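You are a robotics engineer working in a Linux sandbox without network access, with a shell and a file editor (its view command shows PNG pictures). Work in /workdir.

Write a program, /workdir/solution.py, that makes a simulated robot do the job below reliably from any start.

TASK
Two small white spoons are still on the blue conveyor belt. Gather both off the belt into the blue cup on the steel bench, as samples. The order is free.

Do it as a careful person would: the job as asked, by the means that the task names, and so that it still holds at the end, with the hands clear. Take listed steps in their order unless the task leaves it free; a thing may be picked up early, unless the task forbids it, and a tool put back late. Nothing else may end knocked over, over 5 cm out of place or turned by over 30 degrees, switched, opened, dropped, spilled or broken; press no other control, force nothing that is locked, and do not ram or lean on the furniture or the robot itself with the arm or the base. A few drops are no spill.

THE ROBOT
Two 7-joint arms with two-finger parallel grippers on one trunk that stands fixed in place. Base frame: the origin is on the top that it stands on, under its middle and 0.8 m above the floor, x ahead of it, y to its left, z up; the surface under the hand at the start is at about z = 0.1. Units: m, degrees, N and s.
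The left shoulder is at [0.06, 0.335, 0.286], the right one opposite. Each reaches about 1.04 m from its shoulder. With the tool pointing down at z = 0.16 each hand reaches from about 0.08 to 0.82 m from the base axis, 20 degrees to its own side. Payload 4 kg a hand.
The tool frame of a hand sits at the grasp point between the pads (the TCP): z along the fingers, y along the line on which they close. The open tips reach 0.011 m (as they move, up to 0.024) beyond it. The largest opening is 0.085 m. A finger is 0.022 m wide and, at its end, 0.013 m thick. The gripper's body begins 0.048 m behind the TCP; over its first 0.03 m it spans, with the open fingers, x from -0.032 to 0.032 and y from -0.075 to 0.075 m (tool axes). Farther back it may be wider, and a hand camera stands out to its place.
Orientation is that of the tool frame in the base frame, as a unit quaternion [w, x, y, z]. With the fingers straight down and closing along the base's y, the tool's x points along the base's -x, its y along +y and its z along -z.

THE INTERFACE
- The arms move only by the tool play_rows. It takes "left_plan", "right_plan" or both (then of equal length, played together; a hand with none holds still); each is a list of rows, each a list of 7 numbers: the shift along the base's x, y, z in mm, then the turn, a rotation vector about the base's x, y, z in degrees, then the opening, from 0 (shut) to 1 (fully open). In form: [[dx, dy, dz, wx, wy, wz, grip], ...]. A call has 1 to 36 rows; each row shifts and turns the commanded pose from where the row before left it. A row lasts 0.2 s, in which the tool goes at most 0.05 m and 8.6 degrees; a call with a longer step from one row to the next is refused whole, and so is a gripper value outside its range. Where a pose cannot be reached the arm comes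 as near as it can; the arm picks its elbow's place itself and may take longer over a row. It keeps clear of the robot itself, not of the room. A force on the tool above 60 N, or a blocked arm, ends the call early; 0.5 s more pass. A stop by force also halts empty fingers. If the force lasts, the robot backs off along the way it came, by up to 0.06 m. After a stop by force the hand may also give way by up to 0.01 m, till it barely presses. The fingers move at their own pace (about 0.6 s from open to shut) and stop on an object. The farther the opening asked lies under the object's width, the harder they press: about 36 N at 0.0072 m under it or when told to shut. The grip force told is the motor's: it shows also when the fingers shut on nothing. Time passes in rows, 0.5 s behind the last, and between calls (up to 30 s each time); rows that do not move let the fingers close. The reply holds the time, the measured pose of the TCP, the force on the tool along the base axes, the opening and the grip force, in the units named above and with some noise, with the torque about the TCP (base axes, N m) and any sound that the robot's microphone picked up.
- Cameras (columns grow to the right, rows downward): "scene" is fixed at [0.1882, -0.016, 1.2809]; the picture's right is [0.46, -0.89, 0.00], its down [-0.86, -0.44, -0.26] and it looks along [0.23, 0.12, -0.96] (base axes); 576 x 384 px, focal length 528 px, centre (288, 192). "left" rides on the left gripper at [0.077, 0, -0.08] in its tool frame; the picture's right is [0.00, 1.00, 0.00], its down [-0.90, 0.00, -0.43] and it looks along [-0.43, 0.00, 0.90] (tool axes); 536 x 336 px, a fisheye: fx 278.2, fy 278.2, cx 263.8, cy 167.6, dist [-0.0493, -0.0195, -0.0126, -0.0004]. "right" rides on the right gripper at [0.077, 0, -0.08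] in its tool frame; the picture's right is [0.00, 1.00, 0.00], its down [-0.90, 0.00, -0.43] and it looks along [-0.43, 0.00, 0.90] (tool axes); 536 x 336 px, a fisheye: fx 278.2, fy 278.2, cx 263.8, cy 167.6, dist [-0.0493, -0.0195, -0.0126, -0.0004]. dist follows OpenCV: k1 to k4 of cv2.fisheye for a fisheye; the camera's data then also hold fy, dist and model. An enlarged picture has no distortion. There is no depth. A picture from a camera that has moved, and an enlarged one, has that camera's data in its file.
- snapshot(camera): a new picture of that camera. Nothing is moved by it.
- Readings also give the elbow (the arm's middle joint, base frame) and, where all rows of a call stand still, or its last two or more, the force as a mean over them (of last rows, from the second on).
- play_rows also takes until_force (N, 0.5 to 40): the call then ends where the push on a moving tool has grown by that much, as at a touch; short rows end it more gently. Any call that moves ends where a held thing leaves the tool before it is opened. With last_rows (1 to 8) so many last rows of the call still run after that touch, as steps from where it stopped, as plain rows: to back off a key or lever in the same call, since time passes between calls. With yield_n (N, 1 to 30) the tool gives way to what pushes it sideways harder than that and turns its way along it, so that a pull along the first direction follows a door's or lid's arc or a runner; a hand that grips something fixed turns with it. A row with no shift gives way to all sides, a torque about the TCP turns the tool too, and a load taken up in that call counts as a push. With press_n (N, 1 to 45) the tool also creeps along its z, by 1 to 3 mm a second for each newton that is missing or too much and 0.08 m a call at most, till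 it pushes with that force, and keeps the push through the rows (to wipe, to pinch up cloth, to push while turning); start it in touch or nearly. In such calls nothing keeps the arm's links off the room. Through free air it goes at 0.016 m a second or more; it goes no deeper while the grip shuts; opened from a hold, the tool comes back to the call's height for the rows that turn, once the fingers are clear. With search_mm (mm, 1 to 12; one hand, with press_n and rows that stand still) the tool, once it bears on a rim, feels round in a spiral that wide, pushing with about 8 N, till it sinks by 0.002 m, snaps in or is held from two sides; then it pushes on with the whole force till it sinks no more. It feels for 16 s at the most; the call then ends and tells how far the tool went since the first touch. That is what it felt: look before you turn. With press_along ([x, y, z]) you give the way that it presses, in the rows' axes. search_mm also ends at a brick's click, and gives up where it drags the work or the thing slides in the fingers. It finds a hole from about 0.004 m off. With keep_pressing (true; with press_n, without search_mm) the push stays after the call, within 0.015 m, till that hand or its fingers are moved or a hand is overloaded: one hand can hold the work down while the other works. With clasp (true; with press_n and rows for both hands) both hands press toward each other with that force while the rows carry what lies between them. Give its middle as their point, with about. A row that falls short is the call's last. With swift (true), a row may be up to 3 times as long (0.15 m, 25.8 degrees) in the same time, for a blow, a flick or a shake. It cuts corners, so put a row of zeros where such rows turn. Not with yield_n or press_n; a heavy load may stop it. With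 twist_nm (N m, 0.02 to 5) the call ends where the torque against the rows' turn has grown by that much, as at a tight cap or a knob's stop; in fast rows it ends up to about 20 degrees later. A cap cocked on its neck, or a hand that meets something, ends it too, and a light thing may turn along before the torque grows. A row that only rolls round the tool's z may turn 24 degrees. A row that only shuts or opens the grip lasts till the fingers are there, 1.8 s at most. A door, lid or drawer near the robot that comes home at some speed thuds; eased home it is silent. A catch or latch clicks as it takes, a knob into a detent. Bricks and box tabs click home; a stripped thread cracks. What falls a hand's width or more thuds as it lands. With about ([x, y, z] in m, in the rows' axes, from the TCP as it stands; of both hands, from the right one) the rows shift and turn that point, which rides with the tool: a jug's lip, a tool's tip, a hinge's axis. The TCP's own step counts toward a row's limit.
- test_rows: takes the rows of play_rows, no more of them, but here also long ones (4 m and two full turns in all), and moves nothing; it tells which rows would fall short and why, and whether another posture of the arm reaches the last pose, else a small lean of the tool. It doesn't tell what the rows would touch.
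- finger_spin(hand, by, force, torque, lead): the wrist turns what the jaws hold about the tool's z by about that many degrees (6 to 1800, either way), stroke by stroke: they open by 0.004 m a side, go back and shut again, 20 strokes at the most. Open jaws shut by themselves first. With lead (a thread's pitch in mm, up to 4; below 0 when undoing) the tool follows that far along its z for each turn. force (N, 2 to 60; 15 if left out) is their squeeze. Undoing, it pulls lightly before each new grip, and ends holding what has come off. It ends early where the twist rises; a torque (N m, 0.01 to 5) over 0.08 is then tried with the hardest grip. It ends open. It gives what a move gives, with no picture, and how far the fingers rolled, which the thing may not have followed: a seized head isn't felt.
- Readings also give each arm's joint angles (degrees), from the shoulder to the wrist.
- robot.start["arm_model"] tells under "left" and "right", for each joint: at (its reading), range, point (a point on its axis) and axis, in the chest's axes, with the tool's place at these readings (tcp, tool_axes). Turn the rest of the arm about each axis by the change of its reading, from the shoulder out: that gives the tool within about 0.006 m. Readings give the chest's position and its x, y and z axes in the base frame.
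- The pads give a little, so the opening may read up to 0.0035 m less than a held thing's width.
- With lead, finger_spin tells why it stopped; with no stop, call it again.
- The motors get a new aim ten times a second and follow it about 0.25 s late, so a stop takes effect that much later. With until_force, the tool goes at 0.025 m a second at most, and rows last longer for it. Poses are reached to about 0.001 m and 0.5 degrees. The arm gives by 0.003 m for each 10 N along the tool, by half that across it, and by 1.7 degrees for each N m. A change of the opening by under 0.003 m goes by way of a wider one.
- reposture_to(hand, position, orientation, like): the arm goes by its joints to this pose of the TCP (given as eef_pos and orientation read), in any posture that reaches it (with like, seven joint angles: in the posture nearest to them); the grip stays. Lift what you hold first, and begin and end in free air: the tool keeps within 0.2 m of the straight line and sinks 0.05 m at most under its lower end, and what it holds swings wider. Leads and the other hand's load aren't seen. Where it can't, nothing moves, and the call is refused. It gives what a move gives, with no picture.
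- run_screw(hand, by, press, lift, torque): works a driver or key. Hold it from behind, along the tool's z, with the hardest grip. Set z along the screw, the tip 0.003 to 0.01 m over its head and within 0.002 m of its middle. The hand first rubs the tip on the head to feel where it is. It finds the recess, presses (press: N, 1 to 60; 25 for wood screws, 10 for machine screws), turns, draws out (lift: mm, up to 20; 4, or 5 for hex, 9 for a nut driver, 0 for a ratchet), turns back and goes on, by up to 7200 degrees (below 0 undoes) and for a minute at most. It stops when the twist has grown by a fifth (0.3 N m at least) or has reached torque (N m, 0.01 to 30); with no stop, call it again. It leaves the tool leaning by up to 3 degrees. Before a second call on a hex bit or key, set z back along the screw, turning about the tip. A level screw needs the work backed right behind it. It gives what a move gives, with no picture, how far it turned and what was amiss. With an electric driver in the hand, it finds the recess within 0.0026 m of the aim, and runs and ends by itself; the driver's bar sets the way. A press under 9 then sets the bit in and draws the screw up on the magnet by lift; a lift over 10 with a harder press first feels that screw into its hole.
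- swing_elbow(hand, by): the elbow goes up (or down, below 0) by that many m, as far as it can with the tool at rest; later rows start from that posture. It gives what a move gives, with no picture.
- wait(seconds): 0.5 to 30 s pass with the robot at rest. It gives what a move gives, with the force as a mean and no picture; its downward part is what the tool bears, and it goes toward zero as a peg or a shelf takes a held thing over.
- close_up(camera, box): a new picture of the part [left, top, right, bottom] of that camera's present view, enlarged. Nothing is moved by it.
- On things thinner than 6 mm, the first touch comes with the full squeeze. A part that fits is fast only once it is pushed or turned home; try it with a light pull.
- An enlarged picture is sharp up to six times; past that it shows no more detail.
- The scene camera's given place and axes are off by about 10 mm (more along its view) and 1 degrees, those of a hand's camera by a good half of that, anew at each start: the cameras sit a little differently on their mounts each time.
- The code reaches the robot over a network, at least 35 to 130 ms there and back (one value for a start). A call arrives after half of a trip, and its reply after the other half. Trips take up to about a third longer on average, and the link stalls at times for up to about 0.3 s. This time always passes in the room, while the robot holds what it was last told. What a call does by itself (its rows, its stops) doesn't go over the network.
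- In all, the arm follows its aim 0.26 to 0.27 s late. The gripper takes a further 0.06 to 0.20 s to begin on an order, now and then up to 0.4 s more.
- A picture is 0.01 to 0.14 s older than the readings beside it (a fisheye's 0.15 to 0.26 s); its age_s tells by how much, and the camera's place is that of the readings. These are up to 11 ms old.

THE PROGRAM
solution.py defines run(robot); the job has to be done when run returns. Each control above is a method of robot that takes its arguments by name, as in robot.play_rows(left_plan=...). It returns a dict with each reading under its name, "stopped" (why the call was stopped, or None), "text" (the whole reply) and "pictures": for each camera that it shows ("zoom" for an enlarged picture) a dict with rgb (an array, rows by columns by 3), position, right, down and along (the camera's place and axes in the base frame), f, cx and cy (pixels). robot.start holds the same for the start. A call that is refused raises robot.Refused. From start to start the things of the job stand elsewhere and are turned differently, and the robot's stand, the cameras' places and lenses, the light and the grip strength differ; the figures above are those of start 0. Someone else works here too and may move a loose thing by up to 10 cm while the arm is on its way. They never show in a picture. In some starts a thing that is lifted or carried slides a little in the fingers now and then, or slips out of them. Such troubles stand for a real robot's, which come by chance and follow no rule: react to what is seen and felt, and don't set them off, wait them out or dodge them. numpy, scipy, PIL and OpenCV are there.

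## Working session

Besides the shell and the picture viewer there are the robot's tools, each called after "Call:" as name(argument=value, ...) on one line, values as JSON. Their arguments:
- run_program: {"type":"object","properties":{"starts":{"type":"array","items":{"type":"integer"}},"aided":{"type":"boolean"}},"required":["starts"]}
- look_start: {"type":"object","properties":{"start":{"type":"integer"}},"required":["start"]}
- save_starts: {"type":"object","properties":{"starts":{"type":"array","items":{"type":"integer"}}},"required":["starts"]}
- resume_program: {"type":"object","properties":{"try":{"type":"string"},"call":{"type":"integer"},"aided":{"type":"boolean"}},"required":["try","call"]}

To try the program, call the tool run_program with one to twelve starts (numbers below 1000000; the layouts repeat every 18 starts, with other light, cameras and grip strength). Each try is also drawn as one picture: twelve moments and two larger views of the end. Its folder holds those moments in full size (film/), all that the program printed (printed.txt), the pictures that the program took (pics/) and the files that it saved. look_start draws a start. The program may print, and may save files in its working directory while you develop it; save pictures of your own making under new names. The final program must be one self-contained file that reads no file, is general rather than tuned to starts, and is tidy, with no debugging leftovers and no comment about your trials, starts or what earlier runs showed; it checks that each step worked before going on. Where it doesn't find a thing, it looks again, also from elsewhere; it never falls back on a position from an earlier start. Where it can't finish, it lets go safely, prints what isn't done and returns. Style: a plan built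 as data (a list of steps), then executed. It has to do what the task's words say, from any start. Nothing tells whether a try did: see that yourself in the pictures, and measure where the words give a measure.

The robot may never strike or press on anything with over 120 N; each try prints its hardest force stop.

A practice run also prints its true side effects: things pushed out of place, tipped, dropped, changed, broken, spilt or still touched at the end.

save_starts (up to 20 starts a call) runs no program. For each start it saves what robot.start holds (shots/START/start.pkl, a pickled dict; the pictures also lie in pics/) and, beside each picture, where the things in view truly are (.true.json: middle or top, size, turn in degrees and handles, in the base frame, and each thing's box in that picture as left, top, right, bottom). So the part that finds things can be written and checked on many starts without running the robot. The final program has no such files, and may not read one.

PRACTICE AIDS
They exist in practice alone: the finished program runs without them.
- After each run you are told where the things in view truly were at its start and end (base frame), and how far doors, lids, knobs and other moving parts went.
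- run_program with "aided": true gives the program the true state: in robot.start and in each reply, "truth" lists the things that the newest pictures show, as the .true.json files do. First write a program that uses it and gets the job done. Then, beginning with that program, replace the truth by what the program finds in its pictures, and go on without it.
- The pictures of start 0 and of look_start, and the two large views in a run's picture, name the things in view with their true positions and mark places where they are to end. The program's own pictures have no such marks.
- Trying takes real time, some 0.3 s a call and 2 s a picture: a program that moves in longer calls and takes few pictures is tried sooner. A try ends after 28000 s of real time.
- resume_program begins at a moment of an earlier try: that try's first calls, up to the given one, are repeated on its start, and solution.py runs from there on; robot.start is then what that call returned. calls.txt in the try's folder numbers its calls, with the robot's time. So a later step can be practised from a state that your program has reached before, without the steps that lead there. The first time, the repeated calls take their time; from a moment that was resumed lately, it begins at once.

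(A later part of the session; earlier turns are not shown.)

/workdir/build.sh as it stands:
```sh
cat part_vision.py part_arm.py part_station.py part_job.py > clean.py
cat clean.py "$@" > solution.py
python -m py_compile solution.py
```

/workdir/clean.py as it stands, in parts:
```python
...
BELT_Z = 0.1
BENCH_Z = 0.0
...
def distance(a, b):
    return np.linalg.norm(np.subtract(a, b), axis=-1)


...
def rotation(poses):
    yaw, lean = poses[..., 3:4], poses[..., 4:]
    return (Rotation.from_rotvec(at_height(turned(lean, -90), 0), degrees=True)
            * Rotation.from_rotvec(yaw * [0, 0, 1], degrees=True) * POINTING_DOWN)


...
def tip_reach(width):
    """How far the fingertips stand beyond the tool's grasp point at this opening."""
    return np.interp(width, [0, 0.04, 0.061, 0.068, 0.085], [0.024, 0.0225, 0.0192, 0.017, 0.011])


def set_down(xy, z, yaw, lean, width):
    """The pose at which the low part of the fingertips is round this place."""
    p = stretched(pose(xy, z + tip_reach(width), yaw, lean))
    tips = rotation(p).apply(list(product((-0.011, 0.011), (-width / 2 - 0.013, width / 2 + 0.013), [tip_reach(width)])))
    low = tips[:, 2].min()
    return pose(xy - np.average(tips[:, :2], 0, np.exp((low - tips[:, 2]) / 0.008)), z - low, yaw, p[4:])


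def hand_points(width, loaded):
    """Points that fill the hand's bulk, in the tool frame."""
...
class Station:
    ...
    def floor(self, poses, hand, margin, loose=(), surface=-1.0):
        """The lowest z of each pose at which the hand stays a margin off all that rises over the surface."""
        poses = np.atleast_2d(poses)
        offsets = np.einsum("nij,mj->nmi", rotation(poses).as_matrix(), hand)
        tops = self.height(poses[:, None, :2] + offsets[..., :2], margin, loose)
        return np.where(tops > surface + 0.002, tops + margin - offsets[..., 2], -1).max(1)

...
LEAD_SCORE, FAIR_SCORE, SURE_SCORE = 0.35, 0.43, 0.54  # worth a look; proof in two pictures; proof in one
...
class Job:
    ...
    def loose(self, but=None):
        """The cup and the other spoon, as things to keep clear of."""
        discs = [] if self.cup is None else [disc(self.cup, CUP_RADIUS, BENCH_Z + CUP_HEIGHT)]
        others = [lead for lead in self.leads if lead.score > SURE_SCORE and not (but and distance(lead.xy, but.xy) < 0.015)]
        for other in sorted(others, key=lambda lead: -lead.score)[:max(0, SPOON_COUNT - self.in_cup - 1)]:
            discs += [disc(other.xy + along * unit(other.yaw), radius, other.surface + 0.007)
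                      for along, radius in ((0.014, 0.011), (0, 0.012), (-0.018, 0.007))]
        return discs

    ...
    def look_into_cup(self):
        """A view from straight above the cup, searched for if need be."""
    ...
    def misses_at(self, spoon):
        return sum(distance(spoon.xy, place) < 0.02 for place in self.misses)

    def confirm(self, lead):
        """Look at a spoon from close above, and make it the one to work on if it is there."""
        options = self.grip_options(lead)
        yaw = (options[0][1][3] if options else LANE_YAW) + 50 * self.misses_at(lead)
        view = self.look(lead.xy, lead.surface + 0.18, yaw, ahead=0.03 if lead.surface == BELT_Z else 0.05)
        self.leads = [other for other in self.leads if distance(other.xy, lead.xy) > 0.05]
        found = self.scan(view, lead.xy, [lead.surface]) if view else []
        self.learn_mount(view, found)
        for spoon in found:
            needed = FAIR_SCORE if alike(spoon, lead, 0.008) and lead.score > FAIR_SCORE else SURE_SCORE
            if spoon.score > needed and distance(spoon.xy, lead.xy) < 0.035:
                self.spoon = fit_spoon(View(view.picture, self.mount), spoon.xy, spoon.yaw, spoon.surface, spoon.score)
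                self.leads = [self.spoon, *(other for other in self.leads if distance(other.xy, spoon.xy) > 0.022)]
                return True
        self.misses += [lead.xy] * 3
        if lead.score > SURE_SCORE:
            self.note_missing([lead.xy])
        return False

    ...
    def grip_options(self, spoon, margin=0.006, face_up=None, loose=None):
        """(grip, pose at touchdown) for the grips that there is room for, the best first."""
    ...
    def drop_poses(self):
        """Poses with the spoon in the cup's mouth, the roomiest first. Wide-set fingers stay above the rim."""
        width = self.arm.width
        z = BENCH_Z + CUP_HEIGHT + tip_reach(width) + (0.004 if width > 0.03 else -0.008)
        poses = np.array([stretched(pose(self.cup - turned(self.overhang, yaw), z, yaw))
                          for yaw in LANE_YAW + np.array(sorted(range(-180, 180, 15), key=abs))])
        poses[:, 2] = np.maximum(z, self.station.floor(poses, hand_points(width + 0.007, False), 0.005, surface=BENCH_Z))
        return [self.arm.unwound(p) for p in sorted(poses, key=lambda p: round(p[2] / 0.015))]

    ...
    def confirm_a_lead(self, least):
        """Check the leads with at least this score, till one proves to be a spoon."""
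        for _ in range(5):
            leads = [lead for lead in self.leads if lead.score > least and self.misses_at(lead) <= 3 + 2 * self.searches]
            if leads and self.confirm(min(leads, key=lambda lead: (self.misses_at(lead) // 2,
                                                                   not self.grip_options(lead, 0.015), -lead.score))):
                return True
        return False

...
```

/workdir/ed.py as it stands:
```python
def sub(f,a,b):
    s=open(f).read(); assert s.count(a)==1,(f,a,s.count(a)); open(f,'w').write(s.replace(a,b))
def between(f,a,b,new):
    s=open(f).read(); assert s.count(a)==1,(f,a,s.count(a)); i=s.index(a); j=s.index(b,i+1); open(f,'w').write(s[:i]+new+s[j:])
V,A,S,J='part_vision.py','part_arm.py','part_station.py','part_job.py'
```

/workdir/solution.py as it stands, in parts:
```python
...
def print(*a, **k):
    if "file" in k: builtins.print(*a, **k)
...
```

```bash
cd /workdir && sed -n 310,345p runs/018_start16/trace.txt | cut -c1-220
```

```text
  end confirm cpu 1.9 leads ['0.103 0.153 262 z0 D 0.77'] cup [0.1872 0.2408] white 0.0 in 0
grip_spoon
   442.6 r n3 [0.1034, 0.1592, 0.101] w 0.0618 j7 61.5 F [0.5, 0.3, 0.9]  
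   446.3 r n16 [0.1034, 0.1599, 0.0334] w 0.0618 j7 57.6 F [0.0, 0.0, 0.0] {'until_force': 5} 
   snap 44 right [([0.104, 0.153, 0.003], -98.0, 180), ([0.188, 0.242, 0.028], -67.0, 0), ([0.351, 0.093, 0.103], 115.0, 180)]
   448.6 r n11 [0.1029, 0.1598, 0.0185] w 0.0618 j7 56.7 F [0.2, 0.8, 1.8] {'until_force': 3} stopped in row 8 (right hand): the force on the tool changed by as muc
   449.8 r n3 [0.1034, 0.1603, 0.0244] w 0.0618 j7 58.9 F [0.5, -0.5, 0.4]  
   451.3 r n3 [0.1037, 0.1597, 0.0254] w 0.0379 j7 59.3 F [0.5, 0.0, 2.9]  
   452.7 r n4 [0.1038, 0.1595, 0.0447] w 0.0379 j7 60.1 F [-0.2, 0.1, 0.2]  
  end grip_spoon cpu 0.2 leads [] cup [0.1872 0.2408] white 0.0 in 0
carry_spoon
   test: right hand would fall short: row 5, 6, 7, 8, 9, 10 (row 5: the arm would meet the robot's body; short by 0.018 m and 17.0 degrees; another posture of the arm reaches the last pose)
   test: right hand would fall short: row 5, 6, 7, 8, 9, 10, 11 (row 5: the arm would meet the robot's body; short by 0.012 m and 13.0 degrees; another posture of the arm reaches the last pose)
   test: right hand would fall short: row 4, 5, 6, 7, 8, 9 (row 4: the arm would meet the robot's body; short by 0.007 m and 6.0 degrees; another posture of the arm reaches the last pose)
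   test: right hand would fall short: row 5, 6, 7, 8, 9, 10, 11, 12 (row 5: the arm would meet the robot's body; short by 0.008 m and 10.0 degrees; another posture of the arm reaches the last pose)
   test: right hand would fall short: row 4, 5, 6, 7, 8 (row 4: the arm would meet the robot's body; short by 0.016 m and 9.0 degrees; another posture of the arm reaches the last pose)
   test: right hand would fall short: row 5, 6, 7, 8, 9, 10, 11, 12, 13 (row 5: the arm would meet the robot's body; short by 0.006 m and 8.0 degrees; another posture of the arm reaches the last pose)
   test: right hand would fall short: row 4, 5, 6, 7 (row 4: the arm would meet the other arm; short by 0.031 m and 13.0 degrees; another posture of the arm reaches the last pose)
   test: right hand would fall short: row 5, 6, 7, 8, 9, 10, 11, 12, 13, 14 (row 5: the arm would meet the robot's body; short by 0.003 m and 4.0 degrees; another posture of the arm reaches the last pose)
   test: right hand would fall short: row 3, 4, 5, 6 (row 3: the arm would meet the other arm; short by 0.024 m and 6.0 degrees; another posture of the arm reaches the last pose)
   test: right hand would fall short: row 6, 7, 8, 9, 10, 11, 12, 13, 14 (row 6: the arm would meet the robot's body; short by 0.005 m and 9.0 degrees; another posture of the arm reaches the last pose)
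   455.2 r n8 [0.1403, 0.2254, 0.1004] w 0.0379 j7 62.8 F [0.1, 0.3, -0.1]  
  HITCH the hand did not get there (out of reach)
  end carry_spoon cpu 0.4 leads [] cup [0.1872 0.2408] white 0.0 in 0
count_cup
find_spoon
grip_spoon
  end grip_spoon cpu 0.0 leads [] cup [0.1872 0.2408] white 0.0 in 0
carry_spoon
   test: right hand would fall short: row 2, 3, 4, 5, 6, 7, 8 (row 2: the arm would meet the other arm; short by 0.011 m and 16.0 degrees; another posture of the arm reaches the last pose)
   test: right hand would fall short: row 2, 3, 4, 5, 6, 7, 8, 9 (row 2: the arm would meet the other arm; short by 0.009 m and 15.0 degrees; another posture of the arm reaches the last pose)
   test: right hand would fall short: row 2, 3, 4, 5, 6, 7 (row 2: the arm would meet the other arm; short by 0.014 m and 16.0 degrees; another posture of the arm reaches the last pose)
   test: right hand would fall short: row 1, 2, 3, 4, 5, 6, 7, 8, 9, 10 (row 1: the arm would meet the other arm; short by 0.002 m and 4.0 degrees; another posture of the arm reaches the last pose)
   test: right hand would fall short: row 2, 3, 4, 5, 6 (row 2: the arm would meet the other arm; short by 0.018 m and 16.0 degrees; another posture of the arm reaches the last pose)
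   test: right hand would fall short: row 1, 2, 3, 4, 5, 6, 7, 8, 9, 10, 11 (row 1: the arm would meet the other arm; short by 0.002 m and 5.0 degrees; another posture of the arm reaches the last pose)
   test: right hand would fall short: row 1, 2, 3, 4, 5 (row 1: the arm would meet the other arm; short by 0.004 m and 2.0 degrees; another posture of the arm reaches the last pose)
```

```bash
cd /workdir && sed -n 346,400p runs/018_start16/trace.txt | cut -c1-150 | grep -v "test:" ; cat runs/018_start16/drops.txt | cut -c1-150 | tail -20
```

```text
   457.5 r n4 [0.1871, 0.2473, 0.0988] w 0.0379 j7 80.1 F [-0.3, -0.3, 0.0]  
   snap 45 right [([0.189, 0.24, 0.076], -91.0, 177), ([0.188, 0.242, 0.028], -67.0, 0), ([0.351, 0.093, 0.103], 115.0, 180)]
  end carry_spoon cpu 0.5 leads [] cup [0.1863 0.2413] white 0.0 in 0
release_spoon
   459.8 r n8 [0.1867, 0.2488, 0.0817] w 0.0379 j7 80.5 F [-0.1, 0.2, 0.4] {'until_force': 3} 
   snap 46 right [([0.188, 0.242, 0.059], -90.0, 177), ([0.188, 0.242, 0.028], -67.0, 0), ([0.351, 0.093, 0.103], 115.0, 180)]
   461.3 r n3 [0.1866, 0.2489, 0.0817] w 0.0447 j7 80.5 F [-0.3, -0.4, 0.0]  
   462.6 r n4 [0.1866, 0.2495, 0.1015] w 0.0447 j7 81.1 F [0.1, 0.0, -0.4]  
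  end release_spoon cpu 0.1 leads [] cup [0.1864 0.2414] white 0.0 in 0
count_cup
   464.9 r n6 [0.2388, 0.2715, 0.2105] w 0.0849 j7 119.4 F [-0.3, 0.0, -0.1]  
   466.1 r n3 [0.2404, 0.273, 0.2097] w 0.0849 j7 119.9 F [-0.3, -0.2, -0.1]  
   snap 47 right [([0.189, 0.238, 0.007], -92.0, 180), ([0.188, 0.242, 0.028], -67.0, 0), ([0.351, 0.093, 0.103], 115.0, 180)]
  end count_cup cpu 1.4 leads [] cup [0.188  0.2417] white 0.97 in 1
count_cup
find_spoon
   472.0 r n20 [0.0982, 0.1369, 0.2313] w 0.0849 j7 -5.7 F [-0.6, -0.4, 0.0]  
   snap 48 right [([0.189, 0.238, 0.007], -92.0, 180), ([0.188, 0.242, 0.028], -67.0, 0), ([0.351, 0.093, 0.103], 115.0, 180)]
   475.9 r n10 [0.3272, 0.18, 0.2295] w 0.0849 j7 18.7 F [-0.2, -0.7, -0.5]  
   snap 49 right [([0.189, 0.238, 0.007], -92.0, 180), ([0.188, 0.242, 0.028], -67.0, 0), ([0.351, 0.093, 0.103], 115.0, 180)]
   480.3 r n9 [0.4238, 0.0285, 0.2294] w 0.0849 j7 36.1 F [0.2, 0.6, 1.0]  
   snap 50 right [([0.189, 0.238, 0.007], -92.0, 180), ([0.188, 0.242, 0.028], -67.0, 0), ([0.351, 0.093, 0.103], 115.0, 180)]
   485.3 r n7 [0.4469, -0.0651, 0.2306] w 0.0849 j7 46.6 F [0.1, 0.4, -0.2]  
   snap 51 right [([0.189, 0.238, 0.007], -92.0, 180), ([0.188, 0.242, 0.028], -67.0, 0), ([0.351, 0.093, 0.103], 115.0, 180)]
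   489.7 r n12 [0.4512, -0.1088, 0.2997] w 0.0849 j7 103.0 F [0.3, -0.3, 0.3]  
   snap 52 right [([0.189, 0.238, 0.007], -92.0, 180), ([0.188, 0.242, 0.028], -67.0, 0), ([0.351, 0.093, 0.103], 115.0, 180)]
   497.6 r n12 [0.5382, 0.0471, 0.3001] w 0.0849 j7 45.9 F [0.7, 0.9, 0.0]  
   snap 53 right [([0.189, 0.238, 0.007], -92.0, 180), ([0.188, 0.242, 0.028], -67.0, 0), ([0.351, 0.093, 0.103], 115.0, 180)]
   505.8 r n16 [0.5305, -0.065, 0.2992] w 0.0849 j7 -29.7 F [-0.9, -0.1, 0.1]  
   snap 54 right [([0.189, 0.238, 0.007], -92.0, 180), ([0.188, 0.242, 0.028], -67.0, 0), ([0.351, 0.093, 0.103], 115.0, 180)]
confirm (array([ 0.327, -0.249]), 345, 0.1, 0.44)
   514.0 r n15 [0.3159, -0.2922, 0.2371] w 0.0849 j7 66.8 F [-0.1, 0.7, 0.2]  
   snap 55 right [([0.189, 0.238, 0.007], -92.0, 180), ([0.188, 0.242, 0.028], -67.0, 0), ([0.351, 0.093, 0.103], 115.0, 180)]
  end confirm cpu 1.3 leads [] cup [0.188  0.2417] white 0.97 in 1
   518.9 r n15 [0.2372, 0.1869, 0.2295] w 0.0849 j7 6.4 F [0.1, -0.4, 0.0]  
   snap 56 right [([0.189, 0.238, 0.007], -92.0, 180), ([0.188, 0.242, 0.028], -67.0, 0), ([0.351, 0.093, 0.103], 115.0, 180)]
   523.2 r n10 [0.4399, 0.1872, 0.2294] w 0.0849 j7 27.8 F [0.2, -0.1, 0.2]  
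   snap 57 right [([0.189, 0.238, 0.007], -92.0, 180), ([0.188, 0.242, 0.028], -67.0, 0), ([0.351, 0.093, 0.103], 115.0, 180)]
       count_cup [([0.25, -0.093, 0.103], 22.0, 180), ([0.065, -0.01, 0.103], 114.0, 180)]
   recovered at [ 0.24  -0.096] t 78.0
drop 2 row 5 at [ 0.117 -0.027] z 0.210 w 0.0381 t 78.0
       count_cup [([0.122, -0.068, 0.103], 3.0, 0), ([0.065, -0.01, 0.103], 114.0, 180)]
   recovered at [ 0.119 -0.067] t 109.6
drop 3 row 7 at [0.062 0.07 ] z 0.208 w 0.0525 t 109.6
       count_cup [([0.156, 0.084, 0.003], 51.0, 0), ([0.065, -0.01, 0.103], 114.0, 180)]
       confirm [([0.053, 0.101, 0.003], 97.0, 0), ([0.065, -0.01, 0.103], 114.0, 180)]
       confirm [([0.074, 0.114, 0.003], 92.0, 0), ([0.065, -0.01, 0.103], 114.0, 180)]
   recovered at [0.073 0.117] t 203.3
drop 4 row 10 at [0.08  0.038] z 0.210 w 0.026 t 233.4
       count_cup [([-0.014, 0.168, 0.003], 55.0, 0), ([0.065, -0.01, 0.103], 114.0, 180)]
   recovered at [-0.012  0.172] t 276.3
drop 5 row 7 at [ 0.117 -0.027] z 0.210 w 0.0261 t 307.2
       count_cup [([0.106, 0.063, 0.003], -155.0, 180), ([0.063, -0.012, 0.103], 115.0, 180)]
       confirm [([0.073, 0.079, 0.003], -155.0, 180), ([0.063, -0.012, 0.103], 115.0, 180)]
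       confirm [([0.04, 0.094, 0.003], -139.0, 180), ([0.063, -0.012, 0.103], 115.0, 180)]
       confirm [([-0.141, 0.048, 0.003], -102.0, 180), ([0.063, -0.012, 0.103], 115.0, 180)]
       confirm [([-0.184, 0.048, 0.003], -98.0, 180), ([0.063, -0.012, 0.103], 115.0, 180)]
   recovered at [-0.184  0.054] t 452.7
```

```bash
cd /workdir && python - <<'E'
from ed import *
sub(J,'''        """Look at a spoon from close above, and make it the one to work on if it is there."""
''','''        """Look at a spoon from close above, and make it the one to work on if it is there."""
        if lead.surface < BELT_Z and distance(lead.xy, self.cup) < 0.25:
            self.look_into_cup()  # the hand is to work beside the cup, which may have been moved
''')
E
sh build.sh && cmp clean.py solution.py && awk 'length>120{print FILENAME": "FNR": "length}' solution.py; python -m pyflakes solution.py 2>/dev/null
```

```text
solution.py: 324: 121
solution.py: 555: 125
solution.py: 804: 121
solution.py: 858: 121
```

```bash
cd /workdir && python - <<'E'
from ed import *
sub(A,'''    tips = rotation(p).apply(list(product((-0.011, 0.011), (-width / 2 - 0.013, width / 2 + 0.013), [tip_reach(width)])))
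''','''    outside = width / 2 + 0.013
    tips = rotation(p).apply(list(product((-0.011, 0.011), (-outside, outside), [tip_reach(width)])))
''')
sub(J,'''        others = [lead for lead in self.leads if lead.score > SURE_SCORE and not (but and distance(lead.xy, but.xy) < 0.015)]
''','''        others = [lead for lead in self.leads
                  if lead.score > SURE_SCORE and not (but and distance(lead.xy, but.xy) < 0.015)]
''')
sub(J,'''        poses[:, 2] = np.maximum(z, self.station.floor(poses, hand_points(width + 0.007, False), 0.005, surface=BENCH_Z))
''','''        opened = hand_points(width + 0.007, False)
        poses[:, 2] = np.maximum(z, self.station.floor(poses, opened, 0.005, surface=BENCH_Z))
''')
sub(J,'''            if leads and self.confirm(min(leads, key=lambda lead: (self.misses_at(lead) // 2,
                                                                   not self.grip_options(lead, 0.015), -lead.score))):
                return True
''','''            leads.sort(key=lambda lead: (self.misses_at(lead) // 2, not self.grip_options(lead, 0.015), -lead.score))
            if leads and self.confirm(leads[0]):
                return True
''')
sub(J,'''            leads = [lead for lead in self.leads if lead.score > least and self.misses_at(lead) <= 3 + 2 * self.searches]
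''','''            leads = [lead for lead in self.leads
                     if lead.score > least and self.misses_at(lead) <= 3 + 2 * self.searches]
''')
E
sh build.sh && cmp clean.py solution.py && awk 'length>120{print FILENAME": "FNR": "length}' solution.py; python - <<'E'
import ast,re
src=open('/workdir/solution.py').read()
t=ast.parse(src)
names=set()
for n in ast.walk(t):
    if isinstance(n,(ast.FunctionDef,ast.ClassDef)): names.add(n.name)
for n in t.body:
    if isinstance(n,ast.Assign):
        for x in ast.walk(n.targets[0]):
            if isinstance(x,ast.Name): names.add(x.id)
for n in sorted(names):
    c=len(re.findall(r'\b'+n+r'\b',src))
    if c<2: print("unused",n)
E
```

```text
(no output)
```

Call:
run_program(starts=[108,109,110,111,112,113,114,115,116])

```text
start 108: the program ran to its end; ended at 128 s after 74 calls; force stops 0; side effects: none; picture: runs/019_start108/film.png
truly, at the start (base frame, m): plastic spoon middle [0.538, 0.012, 0.103], turned 22.0 degrees; sample cup middle [0.409, 0.185, 0.028], turned -28.0 degrees; plastic spoon middle [0.67, 0.046, 0.103], turned -35.0 degrees; encoder arm middle [0.331, 0.131, 0.129], turned to -0.0 degrees (shut 0.0, open 100.0); measuring wheel middle [0.315, 0.094, 0.132], turned to -0.0 degrees (shut 0.0, open 360.0); tub lid middle [0.3, 0.405, 0.056], turned -90.0 degrees; pressure knob middle [0.5, 0.534, 0.232], turned to 180.0 degrees (shut 0.0, open 180.0); batch tub middle [0.3, 0.405, 0.029], turned -90.0 degrees; catch tray middle [0.254, -0.071, 0.025], turned -90.0 degrees; air shut-off valve middle [0.5, 0.6, 0.231], turned to 90.0 degrees (shut 0.0, open 90.0); sensor cable middle [0.642, -0.403, 0.14]; scorched spoon middle [0.329, -0.345, 0.007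], turned -93.0 degrees; condensate cup middle [0.5, 0.539, 0.035], turned -90.0 degrees; inspection dish middle [0.295, -0.375, 0.008], turned -90.0 degrees; valve cable middle [0.733, 0.38, 0.088]; air hose middle [0.771, 0.375, 0.151]
truly, at the end (base frame, m): plastic spoon middle [0.402, 0.189, 0.007], turned 15.0 degrees; sample cup middle [0.409, 0.185, 0.028], turned -28.0 degrees; plastic spoon middle [0.423, 0.173, 0.008], turned -128.0 degrees; air shut-off valve middle [0.5, 0.6, 0.231], turned to 90.0 degrees (shut 0.0, open 90.0); pressure knob middle [0.5, 0.534, 0.232], turned to 180.0 degrees (shut 0.0, open 180.0); measuring wheel middle [0.315, 0.094, 0.132], turned to -0.0 degrees (shut 0.0, open 360.0); encoder arm middle [0.331, 0.131, 0.129], turned to -0.0 degrees (shut 0.0, open 100.0); spray bottle trigger middle [0.518, 0.784, 0.225], turned to -0.0 degrees (shut 0.0, open 20.0); sensor cable middle [0.642, -0.403, 0.14]; catch tray middle [0.254, -0.071, 0.025], turned -90.0 degrees; bench scale middle [0.23, 0.55, 0.021], turned -90.0 degrees; pre-inked stamp middle [0.29, 0.75, 0.038], turned -90.0 degrees; spray bottle middle [0.53, 0.75, 0.135], turned -70.0 degrees; marker pen middle [0.34, 0.67, 0.009], turned -10.0 degrees; tub lid middle [0.3, 0.405, 0.056], turned -90.0 degrees; tare key middle [0.162, 0.507, 0.036], slid to -0.0 (shut 0.0, open 0.002)
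truly, parts that move: encoder arm turns from 0 (shut) to 100 (open) degrees: -0 at the start, -0 to -0 on the way, -0 at the end; measuring wheel turns from 0 (shut) to 360 (open) degrees: -0 at the start, -0 to -0 on the way, -0 at the end; pressure knob turns from 0 (shut) to 180 (open) degrees: 180 at the start, 180 to 180 on the way, 180 at the end; air shut-off valve turns from 0 (shut) to 90 (open) degrees: 90 at the start, 90 to 90 on the way, 90 at the end; spray bottle trigger turns from 0 (shut) to 20 (open) degrees: -0 at the start, -0 to -0 on the way, -0 at the end; front pusher slides from 0 (shut) to 60 (open) mm: 0 at the start, 0 to 0 on the way, 0 at the end; tare key slides from 0 (shut) to 2 (open) mm: -0 at the start, -0 to -0 on the way, -0 at the end; rear pusher slides from 0 (shut) to 60 (open) mm: 0 at the start, 0 to 0 on the way, 0 at the end
Both spoons are in the cup and the belt is clear.

start 109: the program ran to its end; ended at 170 s after 109 calls; force stops 0; side effects: none; picture: runs/019_start109/film.png
truly, at the start (base frame, m): plastic spoon middle [0.588, -0.038, 0.103], turned 22.0 degrees; sample cup middle [0.139, 0.003, 0.028], turned 12.0 degrees; plastic spoon middle [0.522, -0.039, 0.103], turned -87.0 degrees; encoder arm middle [0.381, 0.081, 0.129], turned to -0.0 degrees (shut 0.0, open 100.0); measuring wheel middle [0.365, 0.044, 0.132], turned to -0.0 degrees (shut 0.0, open 360.0); catch tray middle [0.304, -0.121, 0.025], turned -90.0 degrees; tub lid middle [0.35, 0.355, 0.056], turned -90.0 degrees; pressure knob middle [0.55, 0.484, 0.232], turned to 180.0 degrees (shut 0.0, open 180.0); batch tub middle [0.35, 0.355, 0.029], turned -90.0 degrees; scorched spoon middle [0.379, -0.395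, 0.007], turned -93.0 degrees; inspection dish middle [0.345, -0.425, 0.008], turned -90.0 degrees; air shut-off valve middle [0.55, 0.55, 0.231], turned to 90.0 degrees (shut 0.0, open 90.0); sensor cable middle [0.692, -0.453, 0.14]
truly, at the end (base frame, m): plastic spoon middle [0.151, 0.002, 0.007], turned -72.0 degrees; sample cup middle [0.139, 0.003, 0.028], turned 12.0 degrees; plastic spoon middle [0.121, 0.0, 0.007], turned -84.0 degrees; measuring wheel middle [0.365, 0.044, 0.132], turned to -0.0 degrees (shut 0.0, open 360.0); air shut-off valve middle [0.55, 0.55, 0.231], turned to 90.0 degrees (shut 0.0, open 90.0); encoder arm middle [0.381, 0.081, 0.129], turned to -0.0 degrees (shut 0.0, open 100.0); pressure knob middle [0.55, 0.484, 0.232], turned to 180.0 degrees (shut 0.0, open 180.0); spray bottle trigger middle [0.568, 0.734, 0.225], turned to -0.0 degrees (shut 0.0, open 20.0); catch tray middle [0.304, -0.121, 0.025], turned -90.0 degrees; sensor cable middle [0.692, -0.453, 0.14]; pre-inked stamp middle [0.34, 0.7, 0.038], turned -90.0 degrees; bench scale middle [0.28, 0.5, 0.021], turned -90.0 degrees; marker pen middle [0.39, 0.62, 0.009], turned -10.0 degrees; batch card middle [0.23, 0.675, 0.001], turned -86.0 degrees; tare key middle [0.212, 0.457, 0.036], slid to -0.0 (shut 0.0, open 0.002); spray bottle middle [0.58, 0.7, 0.135], turned -70.0 degrees
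truly, parts that move: encoder arm turns from 0 (shut) to 100 (open) degrees: -0 at the start, -0 to -0 on the way, -0 at the end; measuring wheel turns from 0 (shut) to 360 (open) degrees: -0 at the start, -0 to -0 on the way, -0 at the end; pressure knob turns from 0 (shut) to 180 (open) degrees: 180 at the start, 180 to 180 on the way, 180 at the end; air shut-off valve turns from 0 (shut) to 90 (open) degrees: 90 at the start, 90 to 90 on the way, 90 at the end; spray bottle trigger turns from 0 (shut) to 20 (open) degrees: -0 at the start, -0 to -0 on the way, -0 at the end; tare key slides from 0 (shut) to 2 (open) mm: -0 at the start, -0 to -0 on the way, -0 at the end; front pusher slides from 0 (shut) to 60 (open) mm: 0 at the start, 0 to 0 on the way, 0 at the end
put spoon 1 in the cup: the spoon is no longer where it was
put spoon 1 in the cup: the spoon slipped out of the fingers
Both spoons are in the cup and the belt is clear.

start 110: the program ran to its end; ended at 131 s after 75 calls; force stops 0; side effects: none; picture: runs/019_start110/film.png
truly, at the start (base frame, m): plastic spoon middle [0.538, -0.038, 0.103], turned 22.0 degrees; sample cup middle [0.455, 0.16, 0.028], turned 61.0 degrees; plastic spoon middle [0.64, -0.025, 0.103], turned 132.0 degrees; pressure knob middle [0.5, 0.484, 0.232], turned to 180.0 degrees (shut 0.0, open 180.0); measuring wheel middle [0.315, 0.044, 0.132], turned to -0.0 degrees (shut 0.0, open 360.0); encoder arm middle [0.331, 0.082, 0.129], turned to -0.0 degrees (shut 0.0, open 100.0); air shut-off valve middle [0.5, 0.55, 0.231], turned to 90.0 degrees (shut 0.0, open 90.0); tub lid middle [0.3, 0.355, 0.056], turned -90.0 degrees; air hose middle [0.771, 0.325, 0.151]; valve cable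 middle [0.733, 0.33, 0.088]; batch tub middle [0.3, 0.355, 0.029], turned -90.0 degrees; condensate cup middle [0.5, 0.489, 0.035], turned -90.0 degrees; catch tray middle [0.254, -0.121, 0.025], turned -90.0 degrees; sensor cable middle [0.811, 0.265, 0.125]; front pusher middle [0.8, 0.218, 0.072], slid to 0.0 (shut 0.0, open 0.06); air hose middle [0.798, 0.464, 0.145]
truly, at the end (base frame, m): plastic spoon middle [0.461, 0.154, 0.007], turned -16.0 degrees; sample cup middle [0.455, 0.16, 0.028], turned 61.0 degrees; plastic spoon middle [0.464, 0.172, 0.008], turned 148.0 degrees; air shut-off valve middle [0.5, 0.55, 0.231], turned to 90.0 degrees (shut 0.0, open 90.0); pressure knob middle [0.5, 0.484, 0.232], turned to 180.0 degrees (shut 0.0, open 180.0); measuring wheel middle [0.315, 0.044, 0.132], turned to -0.0 degrees (shut 0.0, open 360.0); encoder arm middle [0.331, 0.082, 0.129], turned to -0.0 degrees (shut 0.0, open 100.0); sensor cable middle [0.642, -0.453, 0.14]; catch tray middle [0.254, -0.121, 0.025], turned -90.0 degrees; pre-inked stamp middle [0.29, 0.7, 0.038], turned -90.0 degrees; spray bottle middle [0.53, 0.7, 0.135], turned -70.0 degrees; marker pen middle [0.34, 0.62, 0.009], turned -10.0 degrees; sponge middle [0.4, 0.7, 0.016]; bench scale middle [0.23, 0.5, 0.021], turned -90.0 degrees; batch card middle [0.18, 0.675, 0.001], turned -86.0 degrees; tare key middle [0.162, 0.457, 0.036], slid to -0.0 (shut 0.0, open 0.002)
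truly, parts that move: pressure knob turns from 0 (shut) to 180 (open) degrees: 180 at the start, 180 to 180 on the way, 180 at the end; measuring wheel turns from 0 (shut) to 360 (open) degrees: -0 at the start, -0 to -0 on the way, -0 at the end; encoder arm turns from 0 (shut) to 100 (open) degrees: -0 at the start, -0 to -0 on the way, -0 at the end; air shut-off valve turns from 0 (shut) to 90 (open) degrees: 90 at the start, 90 to 90 on the way, 90 at the end; front pusher slides from 0 (shut) to 60 (open) mm: 0 at the start, 0 to 0 on the way, 0 at the end; tare key slides from 0 (shut) to 2 (open) mm: -0 at the start, -0 to -0 on the way, -0 at the end; rear pusher slides from 0 (shut) to 60 (open) mm: 0 at the start, 0 to 0 on the way, 0 at the end
Both spoons are in the cup and the belt is clear.

start 111: the program ran to its end; ended at 135 s after 85 calls; force stops 0; side effects: none; picture: runs/019_start111/film.png
truly, at the start (base frame, m): plastic spoon middle [0.588, -0.038, 0.103], turned 22.0 degrees; sample cup middle [0.167, 0.193, 0.028], turned -158.0 degrees; plastic spoon middle [0.675, -0.197, 0.103], turned -46.0 degrees; encoder arm middle [0.381, 0.081, 0.129], turned to -0.0 degrees (shut 0.0, open 100.0); measuring wheel middle [0.365, 0.044, 0.132], turned to -0.0 degrees (shut 0.0, open 360.0); pressure knob middle [0.55, 0.484, 0.232], turned to 180.0 degrees (shut 0.0, open 180.0); tub lid middle [0.35, 0.355, 0.056], turned -90.0 degrees; catch tray middle [0.304, -0.121, 0.025], turned -90.0 degrees; batch tub middle [0.35, 0.355, 0.029], turned -90.0 degrees; scorched spoon middle [0.379, -0.395, 0.007], turned -93.0 degrees; air shut-off valve middle [0.55, 0.55, 0.231], turned to 90.0 degrees (shut 0.0,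 open 90.0); inspection dish middle [0.345, -0.425, 0.008], turned -90.0 degrees; sensor cable middle [0.692, -0.453, 0.14]
truly, at the end (base frame, m): plastic spoon middle [0.174, 0.186, 0.007], turned 3.0 degrees; sample cup middle [0.167, 0.193, 0.028], turned -158.0 degrees; plastic spoon middle [0.162, 0.203, 0.007], turned -168.0 degrees; scorched spoon middle [0.379, -0.395, 0.007], turned -93.0 degrees; main switch middle [0.371, -0.555, 0.082], turned to 90.0 degrees (shut 0.0, open 90.0); inspection dish middle [0.345, -0.425, 0.008], turned -90.0 degrees; speed dial middle [0.295, -0.555, 0.083], turned to 0.0 degrees (shut 0.0, open 120.0); scorched spoon middle [0.314, -0.456, 0.007], turned 86.0 degrees; scrap cup middle [0.225, -0.435, 0.028], turned -90.0 degrees; air shut-off valve middle [0.55, 0.55, 0.231], turned to 90.0 degrees (shut 0.0, open 90.0); start button middle [0.222, -0.555, 0.074], slid to -0.0 (shut 0.0, open 0.004); pressure knob middle [0.55, 0.484, 0.232], turned to 180.0 degrees (shut 0.0, open 180.0); spray bottle trigger middle [0.568, 0.734, 0.225], turned to -0.0 degrees (shut 0.0, open 20.0); sensor cable middle [0.692, -0.453, 0.14]; direction switch middle [0.295, -0.625, 0.083], turned to 0.0 degrees (shut 0.0, open 60.0); catch tray middle [0.304, -0.121, 0.025], turned -90.0 degrees
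truly, parts that move: encoder arm turns from 0 (shut) to 100 (open) degrees: -0 at the start, -0 to -0 on the way, -0 at the end; measuring wheel turns from 0 (shut) to 360 (open) degrees: -0 at the start, -0 to -0 on the way, -0 at the end; pressure knob turns from 0 (shut) to 180 (open) degrees: 180 at the start, 180 to 180 on the way, 180 at the end; air shut-off valve turns from 0 (shut) to 90 (open) degrees: 90 at the start, 90 to 90 on the way, 90 at the end; spray bottle trigger turns from 0 (shut) to 20 (open) degrees: -0 at the start, -0 to -0 on the way, -0 at the end; tare key slides from 0 (shut) to 2 (open) mm: -0 at the start, -0 to -0 on the way, -0 at the end; front pusher slides from 0 (shut) to 60 (open) mm: 0 at the start, 0 to 0 on the way, 0 at the end; main switch turns from 0 (shut) to 90 (open) degrees: 90 at the start, 90 to 90 on the way, 90 at the end
put spoon 1 in the cup: the spoon is no longer where it was
Both spoons are in the cup and the belt is clear.

start 112: the program ran to its end; ended at 147 s after 93 calls; force stops 0; side effects: none; picture: runs/019_start112/film.png
truly, at the start (base frame, m): plastic spoon middle [0.538, -0.038, 0.103], turned 22.0 degrees; sample cup middle [0.139, 0.196, 0.028], turned 78.0 degrees; plastic spoon middle [0.511, -0.168, 0.103], turned 79.0 degrees; encoder arm middle [0.331, 0.081, 0.129], turned to -0.0 degrees (shut 0.0, open 100.0); measuring wheel middle [0.315, 0.044, 0.132], turned to -0.0 degrees (shut 0.0, open 360.0); pressure knob middle [0.5, 0.484, 0.232], turned to 180.0 degrees (shut 0.0, open 180.0); tub lid middle [0.3, 0.355, 0.056], turned -90.0 degrees; catch tray middle [0.254, -0.121, 0.025], turned -90.0 degrees; batch tub middle [0.3, 0.355, 0.029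], turned -90.0 degrees; air shut-off valve middle [0.5, 0.55, 0.231], turned to 90.0 degrees (shut 0.0, open 90.0); scorched spoon middle [0.329, -0.395, 0.007], turned -93.0 degrees; sensor cable middle [0.642, -0.453, 0.14]; inspection dish middle [0.295, -0.425, 0.008], turned -90.0 degrees; air hose middle [0.771, 0.325, 0.151]; valve cable middle [0.733, 0.33, 0.088]; condensate cup middle [0.5, 0.489, 0.035], turned -90.0 degrees
truly, at the end (base frame, m): plastic spoon middle [0.148, 0.189, 0.007], turned 20.0 degrees; sample cup middle [0.139, 0.196, 0.028], turned 78.0 degrees; plastic spoon middle [0.136, 0.207, 0.007], turned -173.0 degrees; air shut-off valve middle [0.5, 0.55, 0.231], turned to 90.0 degrees (shut 0.0, open 90.0); pressure knob middle [0.5, 0.484, 0.232], turned to 180.0 degrees (shut 0.0, open 180.0); spray bottle trigger middle [0.518, 0.734, 0.225], turned to -0.0 degrees (shut 0.0, open 20.0); measuring wheel middle [0.315, 0.044, 0.132], turned to -0.0 degrees (shut 0.0, open 360.0); encoder arm middle [0.331, 0.081, 0.129], turned to -0.0 degrees (shut 0.0, open 100.0); sensor cable middle [0.642, -0.453, 0.14]; pre-inked stamp middle [0.29, 0.7, 0.038], turned -90.0 degrees; spray bottle middle [0.53, 0.7, 0.135], turned -70.0 degrees; catch tray middle [0.254, -0.121, 0.025], turned -90.0 degrees; marker pen middle [0.34, 0.62, 0.009], turned -10.0 degrees; sponge middle [0.4, 0.7, 0.016]; bench scale middle [0.23, 0.5, 0.021], turned -90.0 degrees; batch card middle [0.18, 0.675, 0.001], turned -86.0 degrees
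truly, parts that move: encoder arm turns from 0 (shut) to 100 (open) degrees: -0 at the start, -0 to -0 on the way, -0 at the end; measuring wheel turns from 0 (shut) to 360 (open) degrees: -0 at the start, -0 to -0 on the way, -0 at the end; pressure knob turns from 0 (shut) to 180 (open) degrees: 180 at the start, 180 to 180 on the way, 180 at the end; air shut-off valve turns from 0 (shut) to 90 (open) degrees: 90 at the start, 90 to 90 on the way, 90 at the end; spray bottle trigger turns from 0 (shut) to 20 (open) degrees: -0 at the start, -0 to -0 on the way, -0 at the end; front pusher slides from 0 (shut) to 60 (open) mm: 0 at the start, 0 to 0 on the way, 0 at the end; tare key slides from 0 (shut) to 2 (open) mm: -0 at the start, -0 to -0 on the way, -0 at the end; main switch turns from 0 (shut) to 90 (open) degrees: 90 at the start, 90 to 90 on the way, 90 at the end
put spoon 1 in the cup: the spoon slipped out of the fingers
Both spoons are in the cup and the belt is clear.

start 113: the program ran to its end; ended at 133 s after 74 calls; force stops 0; side effects: none; picture: runs/019_start113/film.png
truly, at the start (base frame, m): plastic spoon middle [0.587, -0.388, 0.103], turned 22.0 degrees; sample cup middle [0.109, -0.061, 0.028], turned -7.0 degrees; plastic spoon middle [0.687, -0.468, 0.103], turned -14.0 degrees; pressure knob middle [0.55, 0.134, 0.232], turned to 180.0 degrees (shut 0.0, open 180.0); measuring wheel middle [0.365, -0.306, 0.132], turned to -0.0 degrees (shut 0.0, open 360.0); air shut-off valve middle [0.55, 0.2, 0.231], turned to 90.0 degrees (shut 0.0, open 90.0); encoder arm middle [0.381, -0.269, 0.129], turned to -0.0 degrees (shut 0.0, open 100.0); tub lid middle [0.35, 0.005, 0.056], turned -90.0 degrees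; catch tray middle [0.304, -0.471, 0.025], turned -90.0 degrees; batch tub middle [0.35, 0.005, 0.029], turned -90.0 degrees; condensate cup middle [0.55, 0.139, 0.035], turned -90.0 degrees; air hose middle [0.821, -0.025, 0.151]; valve cable middle [0.783, -0.02, 0.088]
truly, at the end (base frame, m): plastic spoon middle [0.116, -0.059, 0.007], turned -1.0 degrees; sample cup middle [0.109, -0.061, 0.028], turned -7.0 degrees; plastic spoon middle [0.112, -0.056, 0.014], turned 90.0 degrees; measuring wheel middle [0.365, -0.306, 0.132], turned to -0.0 degrees (shut 0.0, open 360.0); encoder arm middle [0.381, -0.269, 0.129], turned to -0.0 degrees (shut 0.0, open 100.0); sensor cable middle [0.692, -0.803, 0.14]; catch tray middle [0.304, -0.471, 0.025], turned -90.0 degrees; spray bottle trigger middle [0.568, 0.384, 0.225], turned to -0.0 degrees (shut 0.0, open 20.0); scorched spoon middle [0.379, -0.745, 0.007], turned -93.0 degrees
truly, parts that move: pressure knob turns from 0 (shut) to 180 (open) degrees: 180 at the start, 180 to 180 on the way, 180 at the end; measuring wheel turns from 0 (shut) to 360 (open) degrees: -0 at the start, -0 to -0 on the way, -0 at the end; air shut-off valve turns from 0 (shut) to 90 (open) degrees: 90 at the start, 90 to 90 on the way, 90 at the end; encoder arm turns from 0 (shut) to 100 (open) degrees: -0 at the start, -0 to -0 on the way, -0 at the end; spray bottle trigger turns from 0 (shut) to 20 (open) degrees: -0 at the start, -0 to -0 on the way, -0 at the end; front pusher slides from 0 (shut) to 60 (open) mm: 0 at the start, 0 to 0 on the way, 0 at the end; tare key slides from 0 (shut) to 2 (open) mm: -0 at the start, -0 to -0 on the way, -0 at the end; rear pusher slides from 0 (shut) to 60 (open) mm: 0 at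 the start, 0 to 0 on the way, 0 at the end
Both spoons are in the cup and the belt is clear.

start 114: the program ran to its end; ended at 144 s after 100 calls; force stops 0; side effects: none; picture: runs/019_start114/film.png
truly, at the start (base frame, m): plastic spoon middle [0.538, -0.038, 0.103], turned 22.0 degrees; sample cup middle [0.049, 0.209, 0.028], turned -163.0 degrees; plastic spoon middle [0.501, -0.252, 0.103], turned -67.0 degrees; encoder arm middle [0.331, 0.081, 0.129], turned to -0.0 degrees (shut 0.0, open 100.0); measuring wheel middle [0.315, 0.044, 0.132], turned to -0.0 degrees (shut 0.0, open 360.0); sensor cable middle [0.642, -0.453, 0.14]; scorched spoon middle [0.329, -0.395, 0.007], turned -93.0 degrees; catch tray middle [0.254, -0.121, 0.025], turned -90.0 degrees; inspection dish middle [0.295, -0.425, 0.008], turned -90.0 degrees; tub lid middle [0.3, 0.355, 0.056], turned -90.0 degrees; main switch middle [0.321, -0.555, 0.082], turned to 90.0 degrees (shut 0.0, open 90.0); pressure knob middle [0.5, 0.484, 0.232], turned to 180.0 degrees (shut 0.0, open 180.0); sensor cable middle [0.805, -0.463, 0.14]; scorched spoon middle [0.264, -0.456, 0.007], turned 86.0 degrees; batch tub middle [0.3, 0.355, 0.029], turned -90.0 degrees; speed dial middle [0.245, -0.555, 0.083], turned to 0.0 degrees (shut 0.0, open 120.0)
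truly, at the end (base frame, m): plastic spoon middle [0.052, 0.201, 0.007], turned 43.0 degrees; sample cup middle [0.049, 0.209, 0.028], turned -163.0 degrees; plastic spoon middle [0.045, 0.218, 0.007], turned -146.0 degrees; air shut-off valve middle [0.5, 0.55, 0.231], turned to 90.0 degrees (shut 0.0, open 90.0); pressure knob middle [0.5, 0.484, 0.232], turned to 180.0 degrees (shut 0.0, open 180.0); spray bottle trigger middle [0.518, 0.734, 0.225], turned to -0.0 degrees (shut 0.0, open 20.0); measuring wheel middle [0.315, 0.044, 0.132], turned to -0.0 degrees (shut 0.0, open 360.0); encoder arm middle [0.331, 0.081, 0.129], turned to -0.0 degrees (shut 0.0, open 100.0); catch tray middle [0.254, -0.121, 0.025], turned -90.0 degrees; sensor cable middle [0.642, -0.453, 0.14]; pre-inked stamp middle [0.29, 0.7, 0.038], turned -90.0 degrees; spray bottle middle [0.53, 0.7, 0.135], turned -70.0 degrees; marker pen middle [0.34, 0.62, 0.009], turned -10.0 degrees; sponge middle [0.4, 0.7, 0.016]; bench scale middle [0.23, 0.5, 0.021], turned -90.0 degrees; batch card middle [0.18, 0.675, 0.001], turned -86.0 degrees
truly, parts that move: encoder arm turns from 0 (shut) to 100 (open) degrees: -0 at the start, -0 to -0 on the way, -0 at the end; measuring wheel turns from 0 (shut) to 360 (open) degrees: -0 at the start, -0 to -0 on the way, -0 at the end; main switch turns from 0 (shut) to 90 (open) degrees: 90 at the start, 90 to 90 on the way, 90 at the end; pressure knob turns from 0 (shut) to 180 (open) degrees: 180 at the start, 180 to 180 on the way, 180 at the end; speed dial turns from 0 (shut) to 120 (open) degrees: 0 at the start, 0 to 0 on the way, 0 at the end; air shut-off valve turns from 0 (shut) to 90 (open) degrees: 90 at the start, 90 to 90 on the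 way, 90 at the end; spray bottle trigger turns from 0 (shut) to 20 (open) degrees: -0 at the start, -0 to -0 on the way, -0 at the end; front pusher slides from 0 (shut) to 60 (open) mm: 0 at the start, 0 to 0 on the way, 0 at the end
put spoon 1 in the cup: the spoon is no longer where it was
Both spoons are in the cup and the belt is clear.

start 115: the program ran to its end; ended at 145 s after 88 calls; force stops 0; side effects: none; picture: runs/019_start115/film.png
truly, at the start (base frame, m): plastic spoon middle [0.587, -0.388, 0.103], turned 22.0 degrees; sample cup middle [0.202, -0.032, 0.028], turned -161.0 degrees; plastic spoon middle [0.567, -0.537, 0.103], turned -73.0 degrees; pressure knob middle [0.55, 0.134, 0.232], turned to 180.0 degrees (shut 0.0, open 180.0); air shut-off valve middle [0.55, 0.2, 0.231], turned to 90.0 degrees (shut 0.0, open 90.0); tub lid middle [0.35, 0.005, 0.056], turned -90.0 degrees; air hose middle [0.821, -0.025, 0.151]; condensate cup middle [0.55, 0.139, 0.035], turned -90.0 degrees; valve cable middle [0.783, -0.02, 0.088]; encoder arm middle [0.381, -0.269, 0.129], turned to -0.0 degrees (shut 0.0, open 100.0); batch tub middle [0.35, 0.005, 0.029], turned -90.0 degrees; measuring wheel middle [0.365, -0.306, 0.132], turned to -0.0 degrees (shut 0.0, open 360.0); catch tray middle [0.304, -0.471, 0.025], turned -90.0 degrees; sensor cable middle [0.861, -0.086, 0.125]; air hose middle [0.848, 0.114, 0.145]; scorched spoon middle [0.379, -0.745, 0.007], turned -93.0 degrees
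truly, at the end (base frame, m): plastic spoon middle [0.204, -0.024, 0.007], turned -43.0 degrees; sample cup middle [0.202, -0.032, 0.028], turned -161.0 degrees; plastic spoon middle [0.203, -0.04, 0.01], turned -90.0 degrees; scorched spoon middle [0.379, -0.745, 0.007], turned -93.0 degrees; main switch middle [0.371, -0.905, 0.082], turned to 90.0 degrees (shut 0.0, open 90.0); inspection dish middle [0.345, -0.775, 0.008], turned -90.0 degrees; speed dial middle [0.295, -0.905, 0.083], turned to 0.0 degrees (shut 0.0, open 120.0); scorched spoon middle [0.314, -0.806, 0.007], turned 86.0 degrees; scrap cup middle [0.225, -0.785, 0.028], turned -90.0 degrees; sensor cable middle [0.692, -0.803, 0.14]; direction switch middle [0.295, -0.975, 0.083], turned to 0.0 degrees (shut 0.0, open 60.0); catch tray middle [0.304, -0.471, 0.025], turned -90.0 degrees; spray bottle trigger middle [0.568, 0.384, 0.225], turned to -0.0 degrees (shut 0.0, open 20.0); feeder switch middle [0.295, -1.045, 0.083], turned to 0.0 degrees (shut 0.0, open 60.0); measuring wheel middle [0.365, -0.306, 0.132], turned to -0.0 degrees (shut 0.0, open 360.0); jog button middle [0.222, -1.045, 0.074], slid to -0.0 (shut 0.0, open 0.004)
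truly, parts that move: pressure knob turns from 0 (shut) to 180 (open) degrees: 180 at the start, 180 to 180 on the way, 180 at the end; air shut-off valve turns from 0 (shut) to 90 (open) degrees: 90 at the start, 90 to 90 on the way, 90 at the end; encoder arm turns from 0 (shut) to 100 (open) degrees: -0 at the start, -0 to -0 on the way, -0 at the end; measuring wheel turns from 0 (shut) to 360 (open) degrees: -0 at the start, -0 to -0 on the way, -0 at the end; spray bottle trigger turns from 0 (shut) to 20 (open) degrees: -0 at the start, -0 to -0 on the way, -0 at the end; main switch turns from 0 (shut) to 90 (open) degrees: 90 at the start, 90 to 90 on the way, 90 at the end; front pusher slides from 0 (shut) to 60 (open) mm: 0 at the start, 0 to 0 on the way, 0 at the end; tare key slides from 0 (shut) to 2 (open) mm: -0 at the start, -0 to -0 on the way, -0 at the end
put spoon 1 in the cup: the spoon slipped out of the fingers
Both spoons are in the cup and the belt is clear.

start 116: the program ran to its end; ended at 126 s after 71 calls; force stops 0; side effects: none; picture: runs/019_start116/film.png
truly, at the start (base frame, m): plastic spoon middle [0.587, -0.388, 0.103], turned 22.0 degrees; sample cup middle [0.159, -0.013, 0.028], turned 175.0 degrees; plastic spoon middle [0.571, -0.483, 0.103], turned 139.0 degrees; pressure knob middle [0.55, 0.134, 0.232], turned to 180.0 degrees (shut 0.0, open 180.0); air shut-off valve middle [0.55, 0.2, 0.231], turned to 90.0 degrees (shut 0.0, open 90.0); scorched spoon middle [0.379, -0.745, 0.007], turned -93.0 degrees; tub lid middle [0.35, 0.005, 0.056], turned -90.0 degrees; inspection dish middle [0.345, -0.775, 0.008], turned -90.0 degrees; catch tray middle [0.304, -0.471, 0.025],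 turned -90.0 degrees; main switch middle [0.371, -0.905, 0.082], turned to 90.0 degrees (shut 0.0, open 90.0); scorched spoon middle [0.314, -0.806, 0.007], turned 86.0 degrees; encoder arm middle [0.381, -0.269, 0.129], turned to -0.0 degrees (shut 0.0, open 100.0); sensor cable middle [0.692, -0.803, 0.14]; batch tub middle [0.35, 0.005, 0.029], turned -90.0 degrees; measuring wheel middle [0.365, -0.306, 0.132], turned to -0.0 degrees (shut 0.0, open 360.0); speed dial middle [0.295, -0.905, 0.083], turned to 0.0 degrees (shut 0.0, open 120.0)
truly, at the end (base frame, m): plastic spoon middle [0.156, -0.014, 0.013], turned 1.0 degrees; sample cup middle [0.159, -0.013, 0.028], turned 175.0 degrees; plastic spoon middle [0.163, -0.007, 0.008], turned 89.0 degrees; measuring wheel middle [0.365, -0.306, 0.132], turned to -0.0 degrees (shut 0.0, open 360.0); encoder arm middle [0.381, -0.269, 0.129], turned to -0.0 degrees (shut 0.0, open 100.0); sensor cable middle [0.692, -0.803, 0.14]; catch tray middle [0.304, -0.471, 0.025], turned -90.0 degrees; spray bottle trigger middle [0.568, 0.384, 0.225], turned to -0.0 degrees (shut 0.0, open 20.0)
truly, parts that move: pressure knob turns from 0 (shut) to 180 (open) degrees: 180 at the start, 180 to 180 on the way, 180 at the end; air shut-off valve turns from 0 (shut) to 90 (open) degrees: 90 at the start, 90 to 90 on the way, 90 at the end; main switch turns from 0 (shut) to 90 (open) degrees: 90 at the start, 90 to 90 on the way, 90 at the end; encoder arm turns from 0 (shut) to 100 (open) degrees: -0 at the start, -0 to -0 on the way, -0 at the end; measuring wheel turns from 0 (shut) to 360 (open) degrees: -0 at the start, -0 to -0 on the way, -0 at the end; speed dial turns from 0 (shut) to 120 (open) degrees: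 0 at the start, 0 to 0 on the way, 0 at the end; start button slides from 0 (shut) to 4 (open) mm: -0 at the start, -0 to -0 on the way, -0 at the end; spray bottle trigger turns from 0 (shut) to 20 (open) degrees: -0 at the start, -0 to -0 on the way, -0 at the end
Both spoons are in the cup and the belt is clear.
```

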